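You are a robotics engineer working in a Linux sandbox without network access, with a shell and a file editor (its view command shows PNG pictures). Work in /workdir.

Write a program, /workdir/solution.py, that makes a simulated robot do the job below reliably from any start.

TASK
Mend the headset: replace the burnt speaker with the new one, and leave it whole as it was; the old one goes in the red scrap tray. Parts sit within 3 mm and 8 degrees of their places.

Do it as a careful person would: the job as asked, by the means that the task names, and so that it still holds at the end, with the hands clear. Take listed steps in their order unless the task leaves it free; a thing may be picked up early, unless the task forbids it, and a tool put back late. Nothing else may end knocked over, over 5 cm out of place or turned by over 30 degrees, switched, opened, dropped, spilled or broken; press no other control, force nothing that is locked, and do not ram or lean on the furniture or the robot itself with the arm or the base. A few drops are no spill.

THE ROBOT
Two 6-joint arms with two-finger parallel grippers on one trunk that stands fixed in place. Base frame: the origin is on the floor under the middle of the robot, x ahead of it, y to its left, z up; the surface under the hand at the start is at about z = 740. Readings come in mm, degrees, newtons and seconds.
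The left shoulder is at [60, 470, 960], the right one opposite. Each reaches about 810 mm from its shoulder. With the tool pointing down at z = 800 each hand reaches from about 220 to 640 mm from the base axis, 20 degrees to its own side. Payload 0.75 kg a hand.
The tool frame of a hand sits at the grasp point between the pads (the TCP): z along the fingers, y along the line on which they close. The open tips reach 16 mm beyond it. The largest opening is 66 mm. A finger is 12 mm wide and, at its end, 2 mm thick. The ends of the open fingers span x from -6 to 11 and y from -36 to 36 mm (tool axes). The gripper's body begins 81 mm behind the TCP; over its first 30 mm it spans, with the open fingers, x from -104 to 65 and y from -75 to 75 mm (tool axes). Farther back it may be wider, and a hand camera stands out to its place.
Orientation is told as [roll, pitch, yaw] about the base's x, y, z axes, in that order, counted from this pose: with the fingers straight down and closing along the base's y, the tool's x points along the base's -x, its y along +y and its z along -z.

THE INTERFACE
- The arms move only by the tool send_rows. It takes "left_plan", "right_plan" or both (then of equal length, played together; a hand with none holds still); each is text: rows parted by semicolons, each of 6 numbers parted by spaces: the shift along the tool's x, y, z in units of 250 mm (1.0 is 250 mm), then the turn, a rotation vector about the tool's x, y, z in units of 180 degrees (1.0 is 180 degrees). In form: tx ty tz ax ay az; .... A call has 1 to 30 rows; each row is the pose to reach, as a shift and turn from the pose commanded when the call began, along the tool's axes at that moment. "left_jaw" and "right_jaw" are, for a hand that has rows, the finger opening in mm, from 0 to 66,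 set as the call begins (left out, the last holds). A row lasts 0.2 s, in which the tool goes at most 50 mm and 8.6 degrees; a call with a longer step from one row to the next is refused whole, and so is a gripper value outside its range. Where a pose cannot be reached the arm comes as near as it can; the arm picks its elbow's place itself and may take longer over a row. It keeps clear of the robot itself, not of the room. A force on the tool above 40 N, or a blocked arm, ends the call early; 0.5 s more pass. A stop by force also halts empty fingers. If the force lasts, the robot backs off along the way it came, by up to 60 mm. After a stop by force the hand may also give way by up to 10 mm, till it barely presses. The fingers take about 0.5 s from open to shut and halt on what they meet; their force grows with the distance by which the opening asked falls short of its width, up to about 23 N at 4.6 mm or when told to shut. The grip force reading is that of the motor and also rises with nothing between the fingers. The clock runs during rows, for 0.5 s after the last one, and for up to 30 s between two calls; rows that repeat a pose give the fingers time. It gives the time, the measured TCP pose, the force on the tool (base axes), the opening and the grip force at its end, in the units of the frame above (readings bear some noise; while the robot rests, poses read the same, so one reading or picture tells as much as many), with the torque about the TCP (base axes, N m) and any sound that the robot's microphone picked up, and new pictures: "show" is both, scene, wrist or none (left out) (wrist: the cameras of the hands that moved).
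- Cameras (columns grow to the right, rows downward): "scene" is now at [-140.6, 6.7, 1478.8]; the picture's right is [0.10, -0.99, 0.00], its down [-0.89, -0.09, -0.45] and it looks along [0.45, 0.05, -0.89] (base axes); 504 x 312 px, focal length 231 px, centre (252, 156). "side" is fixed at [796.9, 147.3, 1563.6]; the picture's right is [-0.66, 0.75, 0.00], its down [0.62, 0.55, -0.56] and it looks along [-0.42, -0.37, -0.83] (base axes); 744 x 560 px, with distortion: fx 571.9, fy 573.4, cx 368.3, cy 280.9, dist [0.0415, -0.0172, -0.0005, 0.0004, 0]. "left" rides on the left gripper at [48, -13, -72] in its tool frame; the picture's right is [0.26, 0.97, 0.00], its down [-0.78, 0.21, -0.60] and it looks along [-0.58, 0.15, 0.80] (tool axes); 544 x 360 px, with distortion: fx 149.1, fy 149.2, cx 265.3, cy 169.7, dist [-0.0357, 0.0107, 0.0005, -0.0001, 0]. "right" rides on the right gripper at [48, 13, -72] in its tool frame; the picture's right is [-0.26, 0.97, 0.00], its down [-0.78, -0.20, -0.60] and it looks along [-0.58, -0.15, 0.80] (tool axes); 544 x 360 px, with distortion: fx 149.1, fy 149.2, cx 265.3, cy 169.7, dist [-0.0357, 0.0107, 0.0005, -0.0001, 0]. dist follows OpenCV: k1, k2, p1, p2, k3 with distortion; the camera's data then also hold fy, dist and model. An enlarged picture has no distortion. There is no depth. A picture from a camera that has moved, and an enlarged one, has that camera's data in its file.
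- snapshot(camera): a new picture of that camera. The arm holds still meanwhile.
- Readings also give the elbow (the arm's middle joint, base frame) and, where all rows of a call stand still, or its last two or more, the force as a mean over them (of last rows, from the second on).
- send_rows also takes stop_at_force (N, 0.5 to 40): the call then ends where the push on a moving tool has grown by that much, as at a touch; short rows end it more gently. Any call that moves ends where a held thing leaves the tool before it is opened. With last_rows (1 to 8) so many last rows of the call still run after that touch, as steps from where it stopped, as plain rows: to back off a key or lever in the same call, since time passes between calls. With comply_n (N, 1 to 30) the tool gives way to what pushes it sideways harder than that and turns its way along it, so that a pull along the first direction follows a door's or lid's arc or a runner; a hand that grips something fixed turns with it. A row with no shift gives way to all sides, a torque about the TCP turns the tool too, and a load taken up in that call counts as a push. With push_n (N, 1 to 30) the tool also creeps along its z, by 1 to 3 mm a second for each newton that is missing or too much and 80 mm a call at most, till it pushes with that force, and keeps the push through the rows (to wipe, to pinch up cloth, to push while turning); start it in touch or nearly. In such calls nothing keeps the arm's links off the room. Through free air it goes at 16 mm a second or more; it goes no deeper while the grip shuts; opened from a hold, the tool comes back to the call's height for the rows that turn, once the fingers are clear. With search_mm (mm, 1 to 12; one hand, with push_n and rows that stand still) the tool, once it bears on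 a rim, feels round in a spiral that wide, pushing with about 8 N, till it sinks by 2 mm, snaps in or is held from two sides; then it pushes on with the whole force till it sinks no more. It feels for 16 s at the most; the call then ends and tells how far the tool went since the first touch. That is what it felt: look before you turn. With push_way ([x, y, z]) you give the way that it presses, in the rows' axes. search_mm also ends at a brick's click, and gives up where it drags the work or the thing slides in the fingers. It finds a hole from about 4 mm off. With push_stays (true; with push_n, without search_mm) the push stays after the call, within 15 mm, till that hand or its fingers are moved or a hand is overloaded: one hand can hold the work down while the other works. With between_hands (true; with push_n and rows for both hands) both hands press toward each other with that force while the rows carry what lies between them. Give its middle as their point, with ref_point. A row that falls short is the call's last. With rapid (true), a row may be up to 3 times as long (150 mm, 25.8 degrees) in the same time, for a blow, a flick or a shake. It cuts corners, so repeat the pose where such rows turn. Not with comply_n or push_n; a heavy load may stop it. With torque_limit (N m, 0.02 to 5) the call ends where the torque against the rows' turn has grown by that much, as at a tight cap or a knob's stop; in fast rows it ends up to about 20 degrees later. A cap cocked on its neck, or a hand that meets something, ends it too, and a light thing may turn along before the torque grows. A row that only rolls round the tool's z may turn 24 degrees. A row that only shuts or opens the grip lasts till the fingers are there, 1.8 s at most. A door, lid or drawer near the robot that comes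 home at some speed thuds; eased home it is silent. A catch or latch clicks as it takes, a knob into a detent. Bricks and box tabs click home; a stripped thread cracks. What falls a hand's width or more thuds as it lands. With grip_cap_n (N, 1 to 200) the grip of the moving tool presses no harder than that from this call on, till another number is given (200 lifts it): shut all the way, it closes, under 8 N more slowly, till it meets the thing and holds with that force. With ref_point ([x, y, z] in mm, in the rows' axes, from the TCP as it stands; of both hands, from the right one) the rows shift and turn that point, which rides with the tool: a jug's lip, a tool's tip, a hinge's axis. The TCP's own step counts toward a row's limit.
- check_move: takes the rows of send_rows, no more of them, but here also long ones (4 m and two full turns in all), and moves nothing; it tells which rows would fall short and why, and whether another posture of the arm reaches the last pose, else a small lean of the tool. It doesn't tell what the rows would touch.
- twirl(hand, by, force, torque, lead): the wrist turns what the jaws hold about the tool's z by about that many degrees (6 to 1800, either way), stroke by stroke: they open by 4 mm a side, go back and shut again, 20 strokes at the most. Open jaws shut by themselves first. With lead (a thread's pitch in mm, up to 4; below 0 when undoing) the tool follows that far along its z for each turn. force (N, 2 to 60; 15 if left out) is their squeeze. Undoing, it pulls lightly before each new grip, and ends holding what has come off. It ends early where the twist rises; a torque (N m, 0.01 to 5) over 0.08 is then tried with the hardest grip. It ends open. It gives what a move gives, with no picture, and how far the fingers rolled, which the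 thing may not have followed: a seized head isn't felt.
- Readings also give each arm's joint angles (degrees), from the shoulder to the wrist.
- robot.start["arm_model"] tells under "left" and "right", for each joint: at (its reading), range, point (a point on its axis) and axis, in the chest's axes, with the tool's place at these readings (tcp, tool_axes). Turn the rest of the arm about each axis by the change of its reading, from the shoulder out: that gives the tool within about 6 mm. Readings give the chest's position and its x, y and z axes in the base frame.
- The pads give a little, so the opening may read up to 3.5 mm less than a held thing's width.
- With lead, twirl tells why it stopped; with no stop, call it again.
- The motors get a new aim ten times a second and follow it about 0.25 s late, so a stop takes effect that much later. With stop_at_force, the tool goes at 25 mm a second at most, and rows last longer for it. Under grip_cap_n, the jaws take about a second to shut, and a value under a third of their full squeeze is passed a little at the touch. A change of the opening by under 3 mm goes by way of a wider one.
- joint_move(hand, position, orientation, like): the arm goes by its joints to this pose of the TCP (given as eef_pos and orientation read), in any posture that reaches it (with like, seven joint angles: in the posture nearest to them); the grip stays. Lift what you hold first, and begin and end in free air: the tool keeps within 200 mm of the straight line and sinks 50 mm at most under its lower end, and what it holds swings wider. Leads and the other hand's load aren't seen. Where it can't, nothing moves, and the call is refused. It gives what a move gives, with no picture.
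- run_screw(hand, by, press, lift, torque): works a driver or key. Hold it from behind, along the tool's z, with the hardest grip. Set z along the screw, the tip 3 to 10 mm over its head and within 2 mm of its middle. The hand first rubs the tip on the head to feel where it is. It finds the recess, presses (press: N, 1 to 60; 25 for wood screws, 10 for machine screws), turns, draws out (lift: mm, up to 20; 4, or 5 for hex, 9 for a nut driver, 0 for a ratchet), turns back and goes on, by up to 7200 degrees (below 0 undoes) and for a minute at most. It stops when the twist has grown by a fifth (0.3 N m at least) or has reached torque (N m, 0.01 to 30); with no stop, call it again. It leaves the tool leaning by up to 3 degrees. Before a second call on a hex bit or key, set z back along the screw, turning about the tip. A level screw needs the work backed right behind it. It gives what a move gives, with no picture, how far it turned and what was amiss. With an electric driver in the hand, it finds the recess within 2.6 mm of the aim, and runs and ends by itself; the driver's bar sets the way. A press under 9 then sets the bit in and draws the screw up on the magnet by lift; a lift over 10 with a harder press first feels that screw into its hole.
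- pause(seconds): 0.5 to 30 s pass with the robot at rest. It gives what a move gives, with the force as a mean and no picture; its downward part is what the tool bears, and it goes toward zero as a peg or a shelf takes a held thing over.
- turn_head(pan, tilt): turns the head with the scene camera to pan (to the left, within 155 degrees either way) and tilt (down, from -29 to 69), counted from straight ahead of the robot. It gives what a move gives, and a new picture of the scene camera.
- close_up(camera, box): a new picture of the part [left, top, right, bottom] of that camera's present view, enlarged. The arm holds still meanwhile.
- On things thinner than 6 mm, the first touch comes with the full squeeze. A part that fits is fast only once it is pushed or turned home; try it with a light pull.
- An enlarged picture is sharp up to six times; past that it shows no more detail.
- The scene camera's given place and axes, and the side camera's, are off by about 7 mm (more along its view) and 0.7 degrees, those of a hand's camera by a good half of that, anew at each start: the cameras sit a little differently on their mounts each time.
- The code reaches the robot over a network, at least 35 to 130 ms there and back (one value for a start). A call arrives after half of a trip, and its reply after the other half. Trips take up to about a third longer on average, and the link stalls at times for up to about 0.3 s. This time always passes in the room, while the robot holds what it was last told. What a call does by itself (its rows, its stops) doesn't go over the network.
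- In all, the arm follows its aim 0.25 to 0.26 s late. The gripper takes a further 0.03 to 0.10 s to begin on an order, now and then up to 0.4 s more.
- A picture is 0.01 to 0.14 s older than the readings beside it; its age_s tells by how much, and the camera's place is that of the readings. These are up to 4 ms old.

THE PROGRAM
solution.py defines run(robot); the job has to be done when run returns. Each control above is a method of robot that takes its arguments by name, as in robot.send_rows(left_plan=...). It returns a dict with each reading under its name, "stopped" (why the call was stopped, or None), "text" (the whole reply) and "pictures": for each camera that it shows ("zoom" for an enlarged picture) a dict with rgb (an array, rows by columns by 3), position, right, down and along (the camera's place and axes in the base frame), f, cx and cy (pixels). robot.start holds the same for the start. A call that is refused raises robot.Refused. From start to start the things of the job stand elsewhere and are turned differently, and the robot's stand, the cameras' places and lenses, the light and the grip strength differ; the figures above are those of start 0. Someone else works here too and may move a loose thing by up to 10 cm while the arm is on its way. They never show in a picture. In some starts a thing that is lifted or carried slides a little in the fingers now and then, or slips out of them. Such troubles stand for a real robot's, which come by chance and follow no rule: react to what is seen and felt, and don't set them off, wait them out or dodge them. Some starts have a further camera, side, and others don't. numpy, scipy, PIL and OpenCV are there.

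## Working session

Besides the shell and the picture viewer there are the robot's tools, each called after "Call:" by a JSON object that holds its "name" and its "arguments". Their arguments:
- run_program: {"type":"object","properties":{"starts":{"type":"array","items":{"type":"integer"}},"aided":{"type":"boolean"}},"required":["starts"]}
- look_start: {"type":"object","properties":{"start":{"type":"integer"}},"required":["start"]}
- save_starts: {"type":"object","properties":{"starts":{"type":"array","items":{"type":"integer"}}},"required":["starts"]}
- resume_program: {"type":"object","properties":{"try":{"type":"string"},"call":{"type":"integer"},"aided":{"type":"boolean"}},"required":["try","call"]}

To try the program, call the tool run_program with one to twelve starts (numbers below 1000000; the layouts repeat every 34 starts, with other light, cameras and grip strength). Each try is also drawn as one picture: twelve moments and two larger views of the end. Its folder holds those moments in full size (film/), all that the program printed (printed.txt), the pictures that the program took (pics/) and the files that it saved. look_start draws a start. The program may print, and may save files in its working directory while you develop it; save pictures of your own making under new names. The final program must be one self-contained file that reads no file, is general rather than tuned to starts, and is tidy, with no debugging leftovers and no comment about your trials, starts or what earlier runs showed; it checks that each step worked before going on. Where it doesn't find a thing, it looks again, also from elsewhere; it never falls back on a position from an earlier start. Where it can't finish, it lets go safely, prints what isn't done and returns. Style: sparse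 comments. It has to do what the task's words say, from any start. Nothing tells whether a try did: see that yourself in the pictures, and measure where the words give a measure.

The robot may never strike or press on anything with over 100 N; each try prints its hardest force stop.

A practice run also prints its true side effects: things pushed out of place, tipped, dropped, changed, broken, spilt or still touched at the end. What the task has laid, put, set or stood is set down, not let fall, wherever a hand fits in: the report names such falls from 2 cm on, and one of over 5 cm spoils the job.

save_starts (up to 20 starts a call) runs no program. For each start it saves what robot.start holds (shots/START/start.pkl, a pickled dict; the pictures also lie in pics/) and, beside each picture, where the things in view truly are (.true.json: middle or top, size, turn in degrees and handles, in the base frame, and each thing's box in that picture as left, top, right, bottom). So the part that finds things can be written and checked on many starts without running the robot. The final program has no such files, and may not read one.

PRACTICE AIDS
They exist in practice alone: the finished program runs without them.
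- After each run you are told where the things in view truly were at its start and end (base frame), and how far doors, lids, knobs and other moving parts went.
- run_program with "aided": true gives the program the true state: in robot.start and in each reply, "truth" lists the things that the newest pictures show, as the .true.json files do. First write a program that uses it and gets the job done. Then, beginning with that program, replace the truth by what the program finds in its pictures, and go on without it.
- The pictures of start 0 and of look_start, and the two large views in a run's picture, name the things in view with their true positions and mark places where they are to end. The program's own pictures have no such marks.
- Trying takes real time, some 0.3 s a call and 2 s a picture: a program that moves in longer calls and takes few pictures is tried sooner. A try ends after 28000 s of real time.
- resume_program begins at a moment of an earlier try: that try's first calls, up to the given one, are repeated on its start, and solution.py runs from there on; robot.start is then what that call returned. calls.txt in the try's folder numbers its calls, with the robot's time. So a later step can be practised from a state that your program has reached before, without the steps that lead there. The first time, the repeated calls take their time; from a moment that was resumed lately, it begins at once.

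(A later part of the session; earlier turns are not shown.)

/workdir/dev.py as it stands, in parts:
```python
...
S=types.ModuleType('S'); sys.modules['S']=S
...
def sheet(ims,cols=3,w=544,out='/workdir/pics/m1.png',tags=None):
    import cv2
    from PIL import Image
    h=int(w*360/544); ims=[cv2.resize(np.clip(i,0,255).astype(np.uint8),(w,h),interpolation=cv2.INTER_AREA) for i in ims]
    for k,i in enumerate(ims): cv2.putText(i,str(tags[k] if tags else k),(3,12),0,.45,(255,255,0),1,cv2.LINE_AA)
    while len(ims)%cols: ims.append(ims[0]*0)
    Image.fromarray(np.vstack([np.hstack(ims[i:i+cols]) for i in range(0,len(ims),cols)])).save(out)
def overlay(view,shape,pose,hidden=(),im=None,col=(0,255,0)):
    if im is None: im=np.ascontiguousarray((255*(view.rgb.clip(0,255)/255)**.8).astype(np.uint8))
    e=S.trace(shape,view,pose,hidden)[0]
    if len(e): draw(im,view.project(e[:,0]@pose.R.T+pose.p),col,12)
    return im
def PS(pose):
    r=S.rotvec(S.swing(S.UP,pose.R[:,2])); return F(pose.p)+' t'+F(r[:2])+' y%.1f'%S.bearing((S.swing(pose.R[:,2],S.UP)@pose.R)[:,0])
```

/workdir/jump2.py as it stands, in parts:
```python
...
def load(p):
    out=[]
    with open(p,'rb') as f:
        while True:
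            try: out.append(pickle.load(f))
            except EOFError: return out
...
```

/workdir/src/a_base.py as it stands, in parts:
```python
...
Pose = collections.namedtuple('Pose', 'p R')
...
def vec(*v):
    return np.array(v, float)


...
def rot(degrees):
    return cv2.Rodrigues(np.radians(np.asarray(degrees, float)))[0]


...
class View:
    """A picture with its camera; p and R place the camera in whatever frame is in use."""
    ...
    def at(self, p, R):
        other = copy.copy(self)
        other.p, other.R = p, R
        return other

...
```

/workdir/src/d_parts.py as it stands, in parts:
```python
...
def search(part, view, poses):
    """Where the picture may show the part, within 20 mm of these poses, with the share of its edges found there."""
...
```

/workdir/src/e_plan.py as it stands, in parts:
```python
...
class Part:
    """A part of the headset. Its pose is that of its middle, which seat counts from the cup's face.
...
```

View /workdir/pics/m1.png

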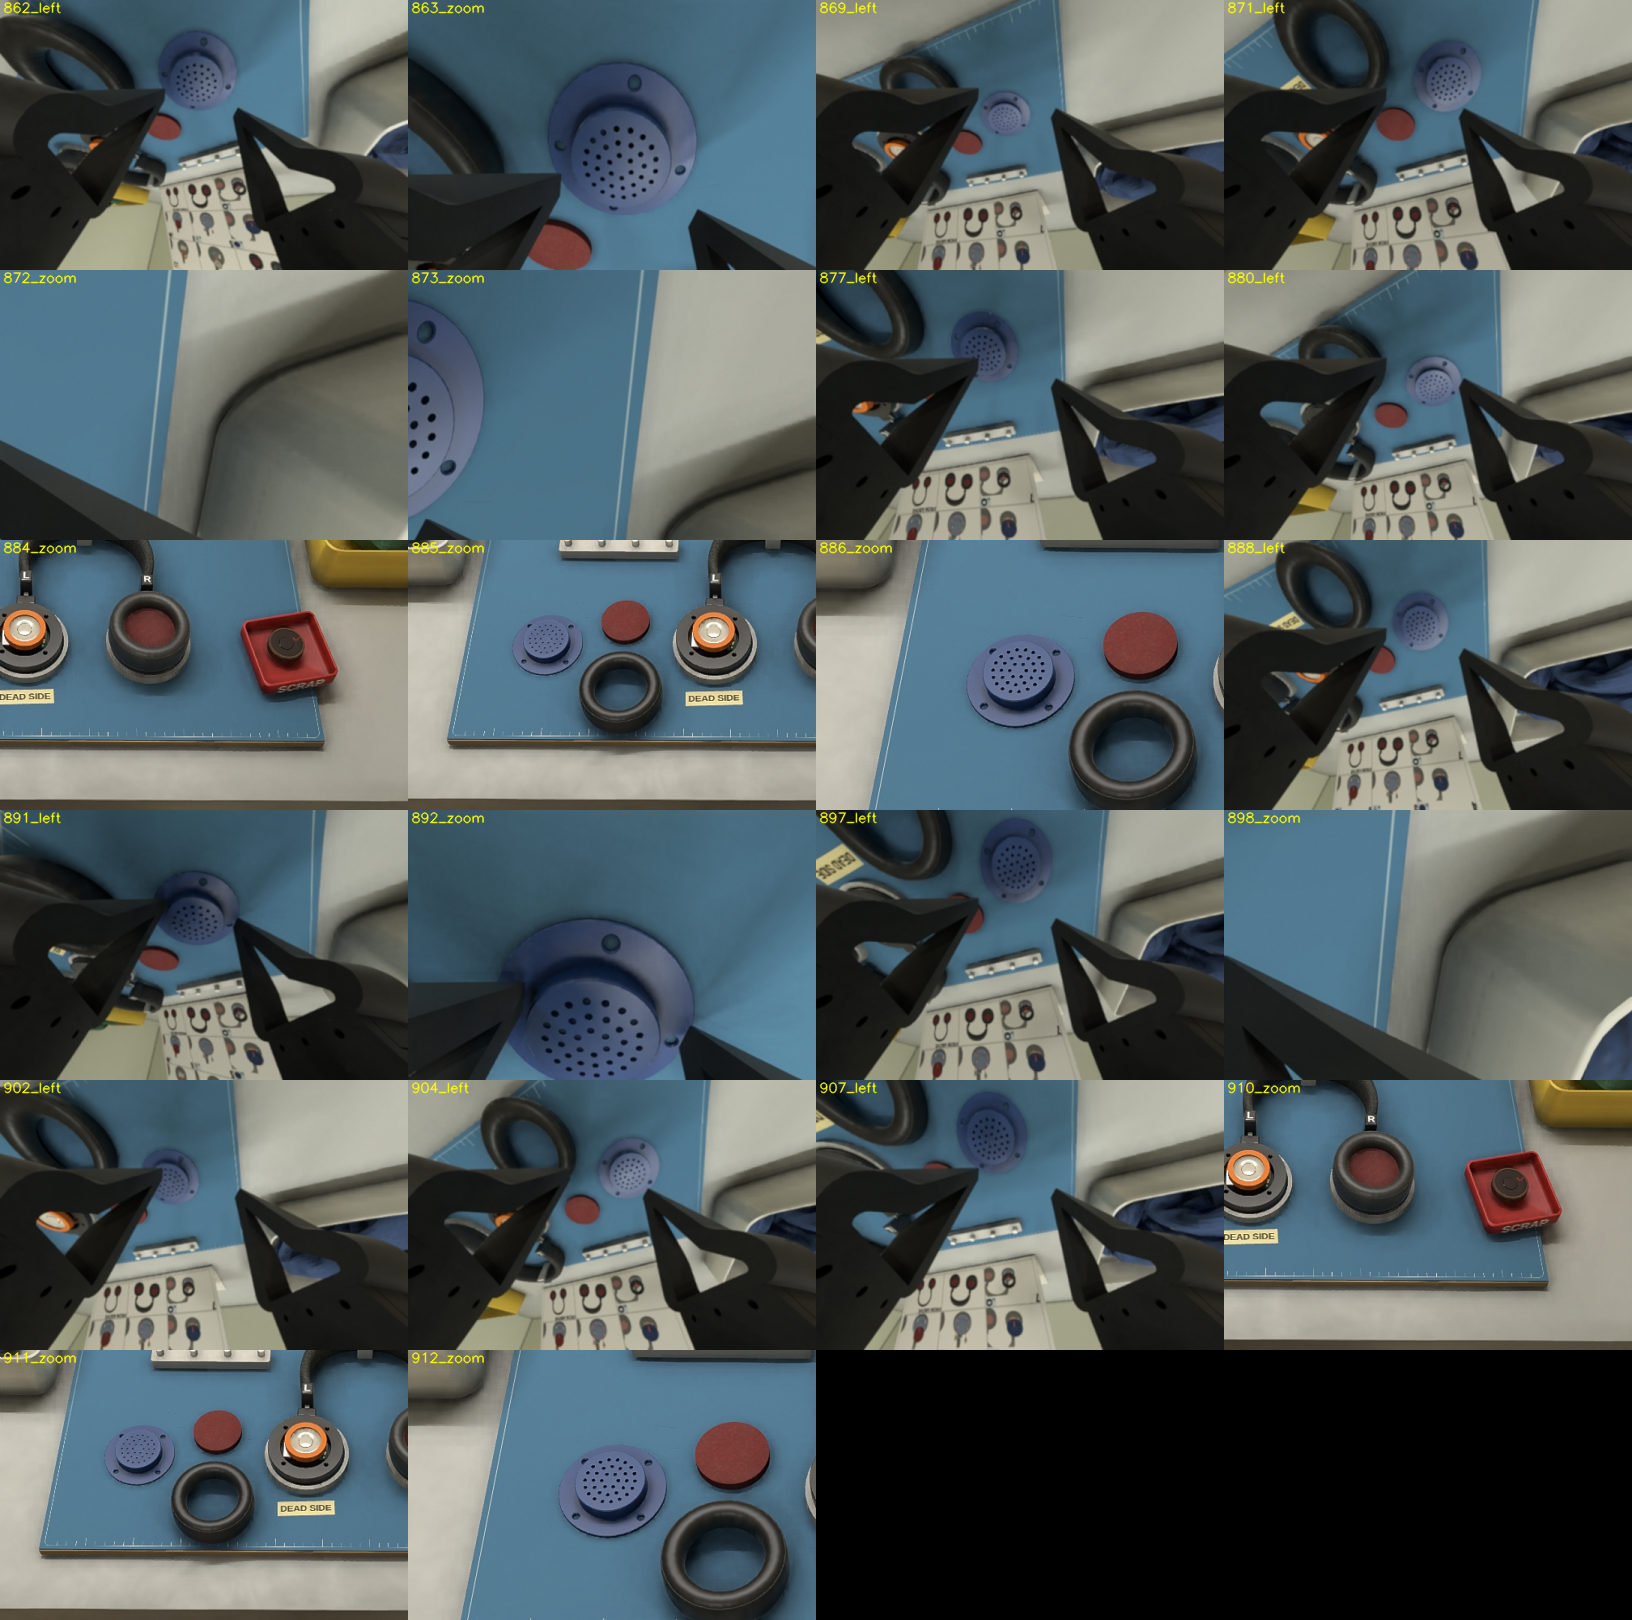

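```bash
cd /workdir && cat > rp.py <<'E'
from dev import *
import json
from PIL import Image
def pic(run,name):
    d=json.load(open('runs/%s/pics/%s.json'%(run,name))); d['rgb']=np.array(Image.open('runs/%s/pics/%s.png'%(run,name)).convert('RGB')); return d
if __name__=='__main__':
    run='049_start115'; ims=[]
    for a,b in (('862_left','863_zoom'),('891_left','892_zoom')):
        v=S.View(pic(run,a)); z=S.View(pic(run,b),v.gain); print(a,'gain',v.gain,'cam',v.p-[423,20,0])
        o=S.vec(423,20,0); z=z.at(z.p-o,z.R)
        best=[]
        for dz in (-12,0,12):
          for yaw in (0,):
            best+=S.search(S.Part('p',S.PLATE,39,12,0*S.UP,0,0,0,0,turns=(0,-15,15)),z,[S.Pose(S.vec(1+dx,188+dy,757+dz),S.rot([0,0,yaw])) for dx in(-10,10) for dy in (-10,10)])
        best.sort(key=lambda r:-r[1]); print([(PS(p),round(q,2)) for p,q in best[:3]])
        ims.append(overlay(z,S.PLATE,best[0][0]))
    for n in sorted(glob.glob('runs/%s/pics/*_left.png'%run),key=lambda f:int(os.path.basename(f).split('_')[0])):
        k=int(os.path.basename(n).split('_')[0])
        if 780<k<870: d=pic(run,os.path.basename(n)[:-4]); ims.append(d['rgb']*1.3); print(k,np.array(d['position'])-[423,20,0])
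    sheet(ims,3,544)
E
python3 rp.py
```

```text
862_left gain [1.3  1.34 1.28] cam [-36.9 233.7 866.9]
[('[-3.7 198.6 758.5] t[0.5 3.9] y1.0', np.float64(0.6)), ('[-3.7 198.6 758.4] t[0.5 3.9] y1.1', np.float64(0.6)), ('[-3.7 198.6 758.5] t[0.5 3.9] y1.0', np.float64(0.6))]
891_left gain [1.7  1.63 1.6 ] cam [-46.4 239.6 839.7]
[('[-2.1 198.9 757.5] t[0.5 3.6] y1.2', np.float64(0.72)), ('[-2.1 198.9 757.4] t[0.5 3.6] y1.2', np.float64(0.7)), ('[-2.1 198.9 757.4] t[0.5 3.6] y1.2', np.float64(0.7))]
862 [-36.9 233.7 866.9]
869 [-74.7 233.5 914. ]
```

View /workdir/pics/m1.png

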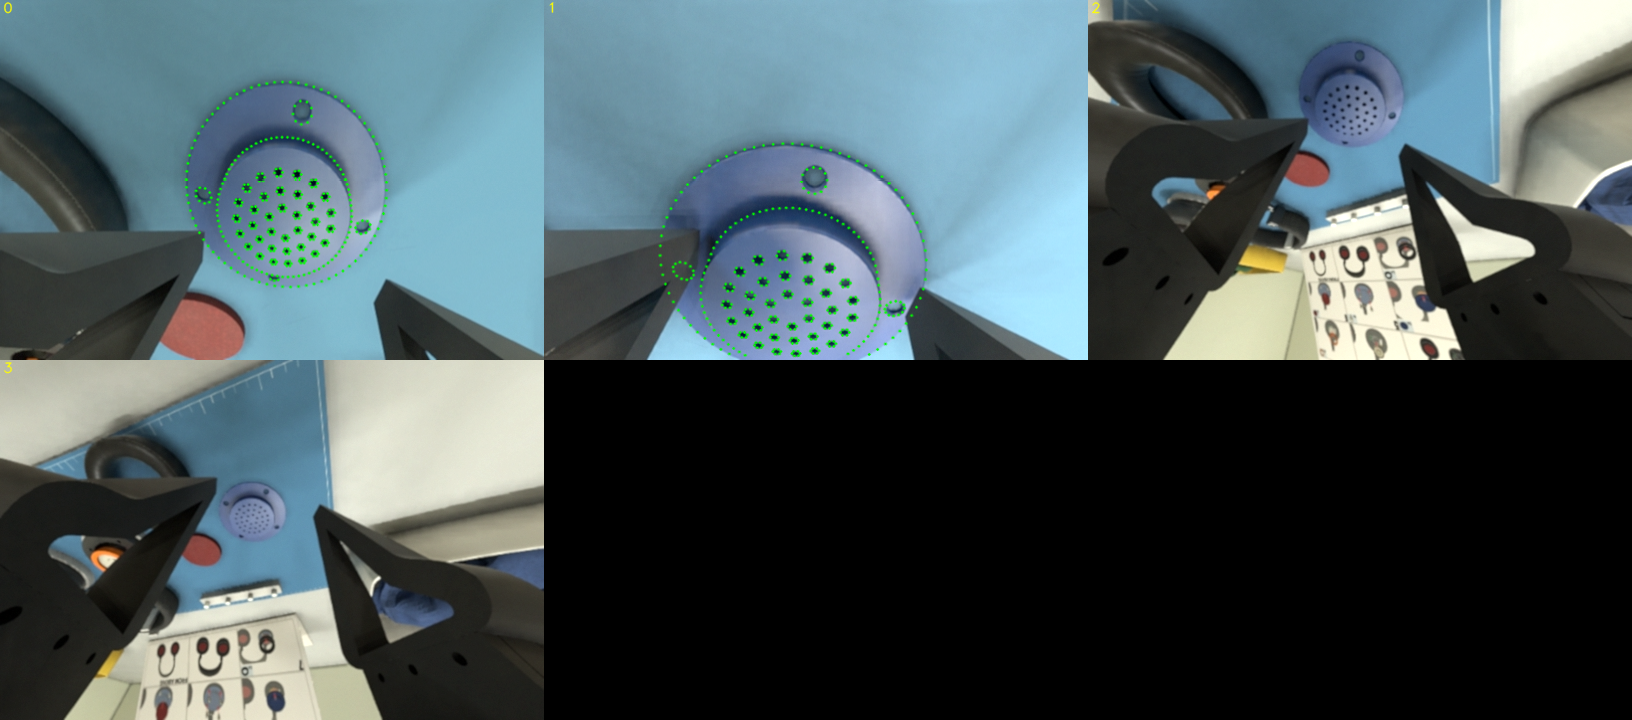

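```bash
cd /workdir; ls; wc -l src/*.py
```

```text
__pycache__
an20.py
an21.py
bak
bias.pkl
bias.py
bias2.py
blk.py
cal.py
dev.py
devrun.py
e1.py
e2.py
e3.py
e45.py
e46.py
e47.py
ed.py
ev.py
ev.sh
g1.py
g2.py
inj_pins.py
ins.py
jump.npy
jump.py
jump2.py
jump3.py
jump4.py
lg.sh
lk.py
ls.sh
lsv.py
mont.py
mounts008.pkl
mv.py
mv2.py
mv3.py
mv4.py
old
ov.py
ov2.py
p1.py
p2.py
pics
pj.py
pj2.py
plot.py
pulls.py
q1.py
ring.pkl
ring.py
ring2.py
rp.py
runs
sh2.py
shots
show.py
shp.py
solution.py
src
start0
stub.py
t1.py
t2.py
t3.py
t3b.py
t4.py
t5.py
t6.py
t7.py
t8.py
tl.py
tools_list.py
tplan.py
  258 src/a_base.py
  119 src/b_board.py
  285 src/c_hand.py
  203 src/d_parts.py
  122 src/e_plan.py
  879 src/f_job.py
 1866 total
```

```bash
cd /workdir; cat src/a_base.py src/b_board.py
```

```text
"""Mend a headset: open the dead cup, swap its speaker and build the cup up again.

All places are in the board's frame (mm): the origin lies under the middle of the dead cup, x points to the
headband and z is the height over the floor. The hand cameras tell where the fingers truly are in that frame.
"""
import collections
import copy
import itertools
import time

import cv2
import numpy as np
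from scipy.ndimage import gaussian_filter1d
from scipy.spatial.transform import Rotation

UP = np.array([0., 0., 1.])
DOWN = np.diag([-1., 1., -1.])
BOARD_Z = 751.
TABLE_Z = 740.
BOARD_RGB = np.array([90., 129., 150.])
Pose = collections.namedtuple('Pose', 'p R')
HERE = Pose(np.zeros(3), np.eye(3))


class Trouble(Exception):
    pass


# ---------------------------------------------------------------- geometry

def vec(*v):
    return np.array(v, float)


def norm(v):
    return float(np.linalg.norm(v))


def unit(v):
    return v / (np.linalg.norm(v, axis=-1, keepdims=True) + 1e-12)


def rot(degrees):
    return cv2.Rodrigues(np.radians(np.asarray(degrees, float)))[0]


def rotvec(R):
    return Rotation.from_matrix(R).as_rotvec(degrees=True)


def heading(angle):
    return vec(np.cos(np.radians(angle)), np.sin(np.radians(angle)), 0)


def bearing(v):
    return float(np.degrees(np.arctan2(v[1], v[0])))


def wrap(angle, period=360.):
    return (angle + period / 2) % period - period / 2


def angle_between(a, b):
    return float(np.degrees(np.arctan2(norm(np.cross(a, b)), a @ b)))


def swing(a, b):
    """The least rotation that takes direction a to direction b."""
    return rot(unit(np.cross(a, b)) * angle_between(a, b))


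def level(R):
    """The tilt that this orientation has, and the yaw that is left."""
    tilt = swing(UP, R[:, 2])
    return tilt, bearing((tilt.T @ R)[:, 0])


def compose(a, b):
    return Pose(a.p + a.R @ b.p, a.R @ b.R)


def inverse(a):
    return Pose(-a.R.T @ a.p, a.R.T)


def shifted(pose, step):
    return Pose(pose.p + pose.R @ step, pose.R)


def tool(yaw, lean=0.):
    """Fingers down, the camera looking toward yaw, the tips leaning that way by lean."""
    return rot([0, 0, yaw]) @ rot([0, -lean, 0]) @ DOWN


def orthonormal(M):
    u, _, v = np.linalg.svd(np.asarray(M, float))
    return u @ v


def jacobian(fun, x, step=1e-3):
    r = fun(x)
    return r, np.stack([(fun(x + d) - r) / step for d in np.eye(len(x)) * step], -1)


def robust_fit(fun, x, mean, info, scale, sigma=1., rounds=5):
    """Gauss-Newton with Cauchy weights and a Gaussian prior; gives the estimate and its information."""
    for _ in range(rounds):
        r, J = jacobian(fun, x)
        w = 1 / (1 + (r / scale) ** 2) / sigma ** 2
        H = J.T * w @ J + info
        x = x - np.linalg.solve(H, J.T * w @ r + info @ (x - mean))
    return x, H


# ---------------------------------------------------------------- pictures

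class View:
    """A picture with its camera; p and R place the camera in whatever frame is in use."""

    def __init__(self, pic, gain=None):
        rgb = np.asarray(pic['rgb'])[..., :3].astype(np.float32)
        if gain is None:
            board = rgb[is_board(rgb)]
            gain = BOARD_RGB / np.median(board, 0) if len(board) > 2000 else np.ones(3)
        self.gain, self.rgb = gain, rgb * np.float32(gain)
        self.size = vec(self.rgb.shape[1], self.rgb.shape[0])
        self.f = vec(pic['f'], pic.get('fy', pic['f']))
        self.c = vec(pic['cx'], pic['cy'])
        self.dist = np.array(pic.get('dist', np.zeros(5)), float)
        self.p = np.array(pic['position'], float)
        self.R = orthonormal(np.transpose([pic['right'], pic['down'], pic['along']]))
        self.free = np.ones(self.rgb.shape[:2], np.float32)
        self.blurred = {}

    def tones(self, blur):
        if blur not in self.blurred:
            self.blurred[blur] = np.log((cv2.GaussianBlur(self.rgb, (0, 0), blur) if blur else self.rgb) + 20)
        return self.blurred[blur]

    def scale(self, P):
        """Pixels per millimetre there."""
        return self.f[0] / max((P - self.p) @ self.R[:, 2], 30)

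    def at(self, p, R):
        other = copy.copy(self)
        other.p, other.R = p, R
        return other

    def within(self, pose):
        return self.at(pose.R.T @ (self.p - pose.p), pose.R.T @ self.R)

    def pixel(self, c):
        depth = np.maximum(c[..., 2], np.hypot(c[..., 0], c[..., 1]) / 3 + 1e-6)
        x, y = c[..., 0] / depth, c[..., 1] / depth
        k1, k2, p1, p2, k3 = self.dist
        r = x * x + y * y
        g = 1 + r * (k1 + r * (k2 + r * k3))
        u = x * g + 2 * p1 * x * y + p2 * (r + 2 * x * x)
        v = y * g + p1 * (r + 2 * y * y) + 2 * p2 * x * y
        return np.stack([u, v], -1) * self.f + self.c

    def project(self, P):
        return self.pixel((P - self.p) @ self.R)

    def rays(self, uv):
        K = np.array([[self.f[0], 0, self.c[0]], [0, self.f[1], self.c[1]], [0, 0, 1]])
        xy = cv2.undistortPoints(np.array(uv, float).reshape(-1, 1, 2), K, self.dist).reshape(-1, 2)
        return unit(np.c_[xy, np.ones(len(xy))] @ self.R.T)

    def on_plane(self, uv, z):
        d = self.rays(uv)
        return self.p + d * ((z - self.p[2]) / d[:, 2])[:, None]

    def shows(self, uv):
        return (sample(self.free, uv) > .99) & (uv > 3).all(-1) & (uv < self.size - 4).all(-1)

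    def box(self, P):
        """The part of the picture to enlarge for these points."""
        uv = self.project(P)
        half = np.clip(((np.ptp(uv, axis=0) / 2 + 3) / self.size).max(), 1 / 12, .5) * self.size
        middle = np.clip((uv.min(0) + uv.max(0)) / 2, half, self.size - half)
        return [int(round(v)) for v in np.r_[middle - half, middle + half]]

    def cover(self, points, margin=2):
        """Mark the outline of these points as hidden."""
        hull = cv2.convexHull(self.project(points).round().astype(np.int32))
        cv2.fillConvexPoly(self.free, hull, 0)
        cv2.polylines(self.free, [hull], True, 0, 2 * margin + 1)

    def normals(self, edges):
        uv = self.project(edges[:, 0])
        along = self.project(edges[:, 0] + .1 * edges[:, 1]) - uv
        out = self.project(edges[:, 0] + .1 * edges[:, 2]) - uv
        n = unit(np.c_[along[:, 1], -along[:, 0]])
        return uv, n * np.where((n * out).sum(1) < 0, -1, 1)[:, None]


def sample(image, uv):
    xy = np.asarray(uv, np.float32).reshape(-1, 2)
    grid = np.resize(xy, (len(xy) // 1024 + 1, min(len(xy) + 1, 1024), 2))
    out = cv2.remap(image, grid, None, cv2.INTER_LINEAR, borderMode=cv2.BORDER_REPLICATE)
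    return out.reshape((-1,) + image.shape[2:])[:len(xy)].reshape(np.shape(uv)[:-1] + image.shape[2:])


def contrast(drop, tints):
    """A drop in colour along each edge's tint; without a tint any change counts."""
    return np.where(tints.any(-1), (drop * tints).sum(-1), np.sqrt((drop * drop).mean(-1)))


def find_steps(image, uv, n, span, blur=1., tints=None):
    """Where the image drops most along each normal, and by how much."""
    t = np.arange(-span - 3 * blur, span + 3 * blur + .01, .5)
    across = np.c_[-n[:, 1], n[:, 0]]
    line = uv[:, None] + n[:, None] * t[None, :, None]
    profile = sum(sample(image, line + k * across[:, None]) for k in (-1, 0, 1)) / 3
    drop = -gaussian_filter1d(profile, 2 * blur, axis=1, order=1, mode='nearest') * 5 * blur
    if tints is not None:
        drop = contrast(drop, tints[:, None])
    peak = np.zeros_like(drop)
    peak[:, 1:-1] = drop[:, 1:-1] * ((drop[:, 1:-1] >= drop[:, :-2]) & (drop[:, 1:-1] > drop[:, 2:]))
    peak = peak.clip(0) * (abs(t) <= span)
    k = (peak * np.exp(-.5 * (t / span) ** 2)).argmax(1).clip(1, len(t) - 2)
    i = np.arange(len(k))
    a, b, c = drop[i, k - 1], drop[i, k], drop[i, k + 1]
    shift = t[k] + (.25 * (a - c) / np.minimum(a - 2 * b + c, -1e-6)).clip(-.5, .5)
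    return uv + n * shift[:, None], peak[i, k]


# Edges are arrays [point, direction along, direction out of the side where the image is higher].

def segment(a, b, out, count):
    a, b = vec(*a), vec(*b)
    t = (np.arange(count)[:, None] + .5) / count
    return np.stack(np.broadcast_arrays(a + (b - a) * t, unit(b - a), vec(*out)), 1)


def rectangle(middle, size, yaw, counts, sign=1):
    R, parts = rot([0, 0, yaw]), []
    for k, count in enumerate(counts):
        out, along = R[:, k], R[:, 1 - k] * (size[1 - k] / 2 - 2)
        for s in (-1, 1):
            mid = vec(*middle) + s * out * size[k] / 2
            parts.append(segment(mid - along, mid + along, sign * s * out, count))
    return np.concatenate(parts)


def circle(middle, radius, count, sign=1):
    a = np.arange(count) * 2 * np.pi / count
    u = np.c_[np.cos(a), np.sin(a), 0 * a]
    return np.stack([u * radius + middle, np.cross(UP, u), sign * u], 1)


def blueness(rgb):
    return rgb[..., 2] - rgb[..., 0]


def is_board(rgb):
    return (blueness(rgb) > .22 * rgb[..., 2]) & (rgb[..., 2] > 40) & (rgb[..., 1] > rgb[..., 0])


# ---------------------------------------------------------------- the board

BOARD_MIDDLE = vec(29, -18, BOARD_Z)
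BOARD_SIZE = vec(290, 600)
LABEL = vec(-65.94, -1.29, BOARD_Z + .2)
RACK = vec(134.4, 116.3, 763.3)
OTHER_CUP = vec(0, -138, 0)
FLAT_EDGES = np.concatenate([rectangle(BOARD_MIDDLE, BOARD_SIZE, 0, (100, 50)),
                             rectangle(LABEL, (17.5, 63), 1.92, (20, 6), -1)])
# Things that stand in the way are upright cylinders: x, y, radius and top.
HEADSET = np.array([(0, 0, 50, 760), (0, -138, 50, 795), (48, 0, 12, 772), (48, -138, 12, 772)]
                   + [(x, -69 + s * y, 16, 793) for s in (-1, 1)
                      for x, y in ((76, 69), (96, 68), (116, 62), (134, 52), (149, 38), (159, 21), (163, 0))], float)
RACK_BLOCKS = np.array([(RACK[0], RACK[1] + y, 13, RACK[2]) for y in range(-60, 61, 10)])


def hidden(P, eye, blocks):
    """Which of these points the cylinders hide from the eye."""
    P = P[:, None]
    sight = (eye - P)[..., :2] * ((blocks[:, 3] - P[..., 2]) / (eye[2] - P[..., 2])).clip(0)[..., None]
    away = blocks[:, :2] - P[..., :2]
    t = ((away * sight).sum(-1) / ((sight * sight).sum(-1) + 1e-6)).clip(0, 1)
    return (np.linalg.norm(away - sight * t[..., None], axis=-1) < blocks[:, 2] + 2).any(1)


def board_edges(view, blocks):
    """The edges in sight: those of the board and its label, and the outline of the rack."""
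    rack = rectangle(RACK, (22.6, 143.6), 0, (24, 4))
    facing = ((view.p - rack[:, 0]) * rack[:, 2]).sum(1) > 0
    rack[facing, 0] += .5 * rack[facing, 2] + UP * (BOARD_Z - RACK[2])
    return [edges[~hidden(edges[:, 0], view.p, things) & view.shows(view.project(edges[:, 0]))]
            for edges, things in ((FLAT_EDGES, np.r_[blocks, RACK_BLOCKS]), (rack, blocks))]


def match_board(view, blocks, span):
    """Pair the board's edges with the picture: their points, where they were seen, and the normals."""
    found = []
    for edges, is_rack in zip(board_edges(view, blocks), (False, True)):
        uv, n = view.normals(edges)
        seen, drop = find_steps(view.rgb[..., 0].copy() if is_rack else blueness(view.rgb), uv, n, span)
        inside, outside = sample(view.rgb, seen - 3 * n), sample(view.rgb, seen + 3 * n)
        ok = (drop > 12) & view.shows(seen)
        if is_rack:
            ok &= (inside[:, 0] > 80) & (inside[:, 2] < 1.15 * inside[:, 0]) & is_board(outside)
        else:
            ok &= is_board(inside) & (blueness(outside) < .5 * blueness(inside))
        found.append((edges[ok, 0], seen[ok], n[ok]))
    return [np.concatenate(part) for part in zip(*found)]


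def fit_board(place, blocks, x, mean, info, spans):
    """Fit x so that the view place(x) shows the board; gives x, its information and how many edges agree."""
    for span in spans:
        P, seen, n = match_board(place(x), blocks, span)
        if len(P) < 12:
            return mean, info, 0

        def miss(y):
            return ((place(y).project(P) - seen) * n).sum(1)
        x, H = robust_fit(miss, x, mean, info, span / 5, max(.8, span / 3), 4)
    return x, H, int((abs(miss(x)) < .6).sum())


def search_board(place, blocks, mean, cov):
    """Like fit_board, from a poor guess."""
    view = place(mean)
    image = cv2.GaussianBlur(is_board(view.rgb).astype(np.float32), (0, 0), 3)
    edges = board_edges(view, blocks)[0][::2]
    if len(edges) < 6:
        return mean, np.linalg.inv(cov), 0
    uv, n = view.normals(edges)
    _, J = jacobian(lambda y: place(y).project(edges[:, 0]), mean)
    steps = np.random.default_rng(0).multivariate_normal(0 * mean, cov, 2500)
    steps[0] = 0
    uv = uv + np.einsum('pij,tj->tpi', J, steps)
    score = ((sample(image, uv - 5 * n) - sample(image, uv + 5 * n)) * view.shows(uv)).sum(1)
    fits = [fit_board(place, blocks, mean + steps[k], mean, np.linalg.inv(cov), (14, 9, 5, 3, 2))
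            for k in np.argsort(-score)[:5]]
    return max(fits, key=lambda fit: fit[2])


def overhead(view, middle, half, z, scale=1.):
    """The plane at height z as seen from above, where it is seen, and the place of each of its pixels."""
    xs, ys = (np.arange(-h, h, 1 / scale) + m for h, m in zip(half, middle))
    P = np.stack(np.broadcast_arrays(xs[:, None], ys[None], z), -1)
    uv = view.project(P)
    return sample(view.rgb, uv), view.shows(uv), P


def find_board(view):
    """The board's frame in the robot's, and the head's view in the board's frame; or None."""
    rgb, seen, P = overhead(view, (450, 0), (450, 700), BOARD_Z, .5)
    blue = cv2.morphologyEx((is_board(rgb) & seen).astype(np.uint8), cv2.MORPH_OPEN, np.ones((3, 3)))
    for bridge in (1, 9, 17, 29):
        joined = cv2.morphologyEx(blue, cv2.MORPH_CLOSE, np.ones((bridge, bridge)))
        _, labels, stats, _ = cv2.connectedComponentsWithStats(joined)
        if len(stats) < 2:
            return None
        inside = labels == 1 + stats[1:, cv2.CC_STAT_AREA].argmax()
        middle, size, yaw = cv2.minAreaRect(P[inside][:, :2].astype(np.float32))
        if abs(np.sort(size) - BOARD_SIZE).max() > 60:
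            continue
        fits = []
        for turn in (0, 180):
            R0 = rot([0, 0, yaw + turn + 90 * (size[0] > size[1])])
            p0 = vec(*middle, BOARD_Z) - R0 @ BOARD_MIDDLE

            def place(x):
                R = rot([0, 0, x[2]]) @ R0
                return view.at(R.T @ (view.p + x[3:6] - p0 - vec(x[0], x[1], 0)), R.T @ rot(x[6:]) @ view.R)
            doubt = vec(15, 15, 2, 5, 5, 5, .5, .5, .5)
            x, _, agree = search_board(place, HEADSET, np.zeros(9), np.diag(doubt ** 2))
            fits.append((agree, p0 + vec(x[0], x[1], 0), rot([0, 0, x[2]]) @ R0, place(x)))
        agree, origin, axes, placed = max(fits, key=lambda fit: fit[0])
        if agree > 120:
            return Pose(origin, axes), placed
    return None
```

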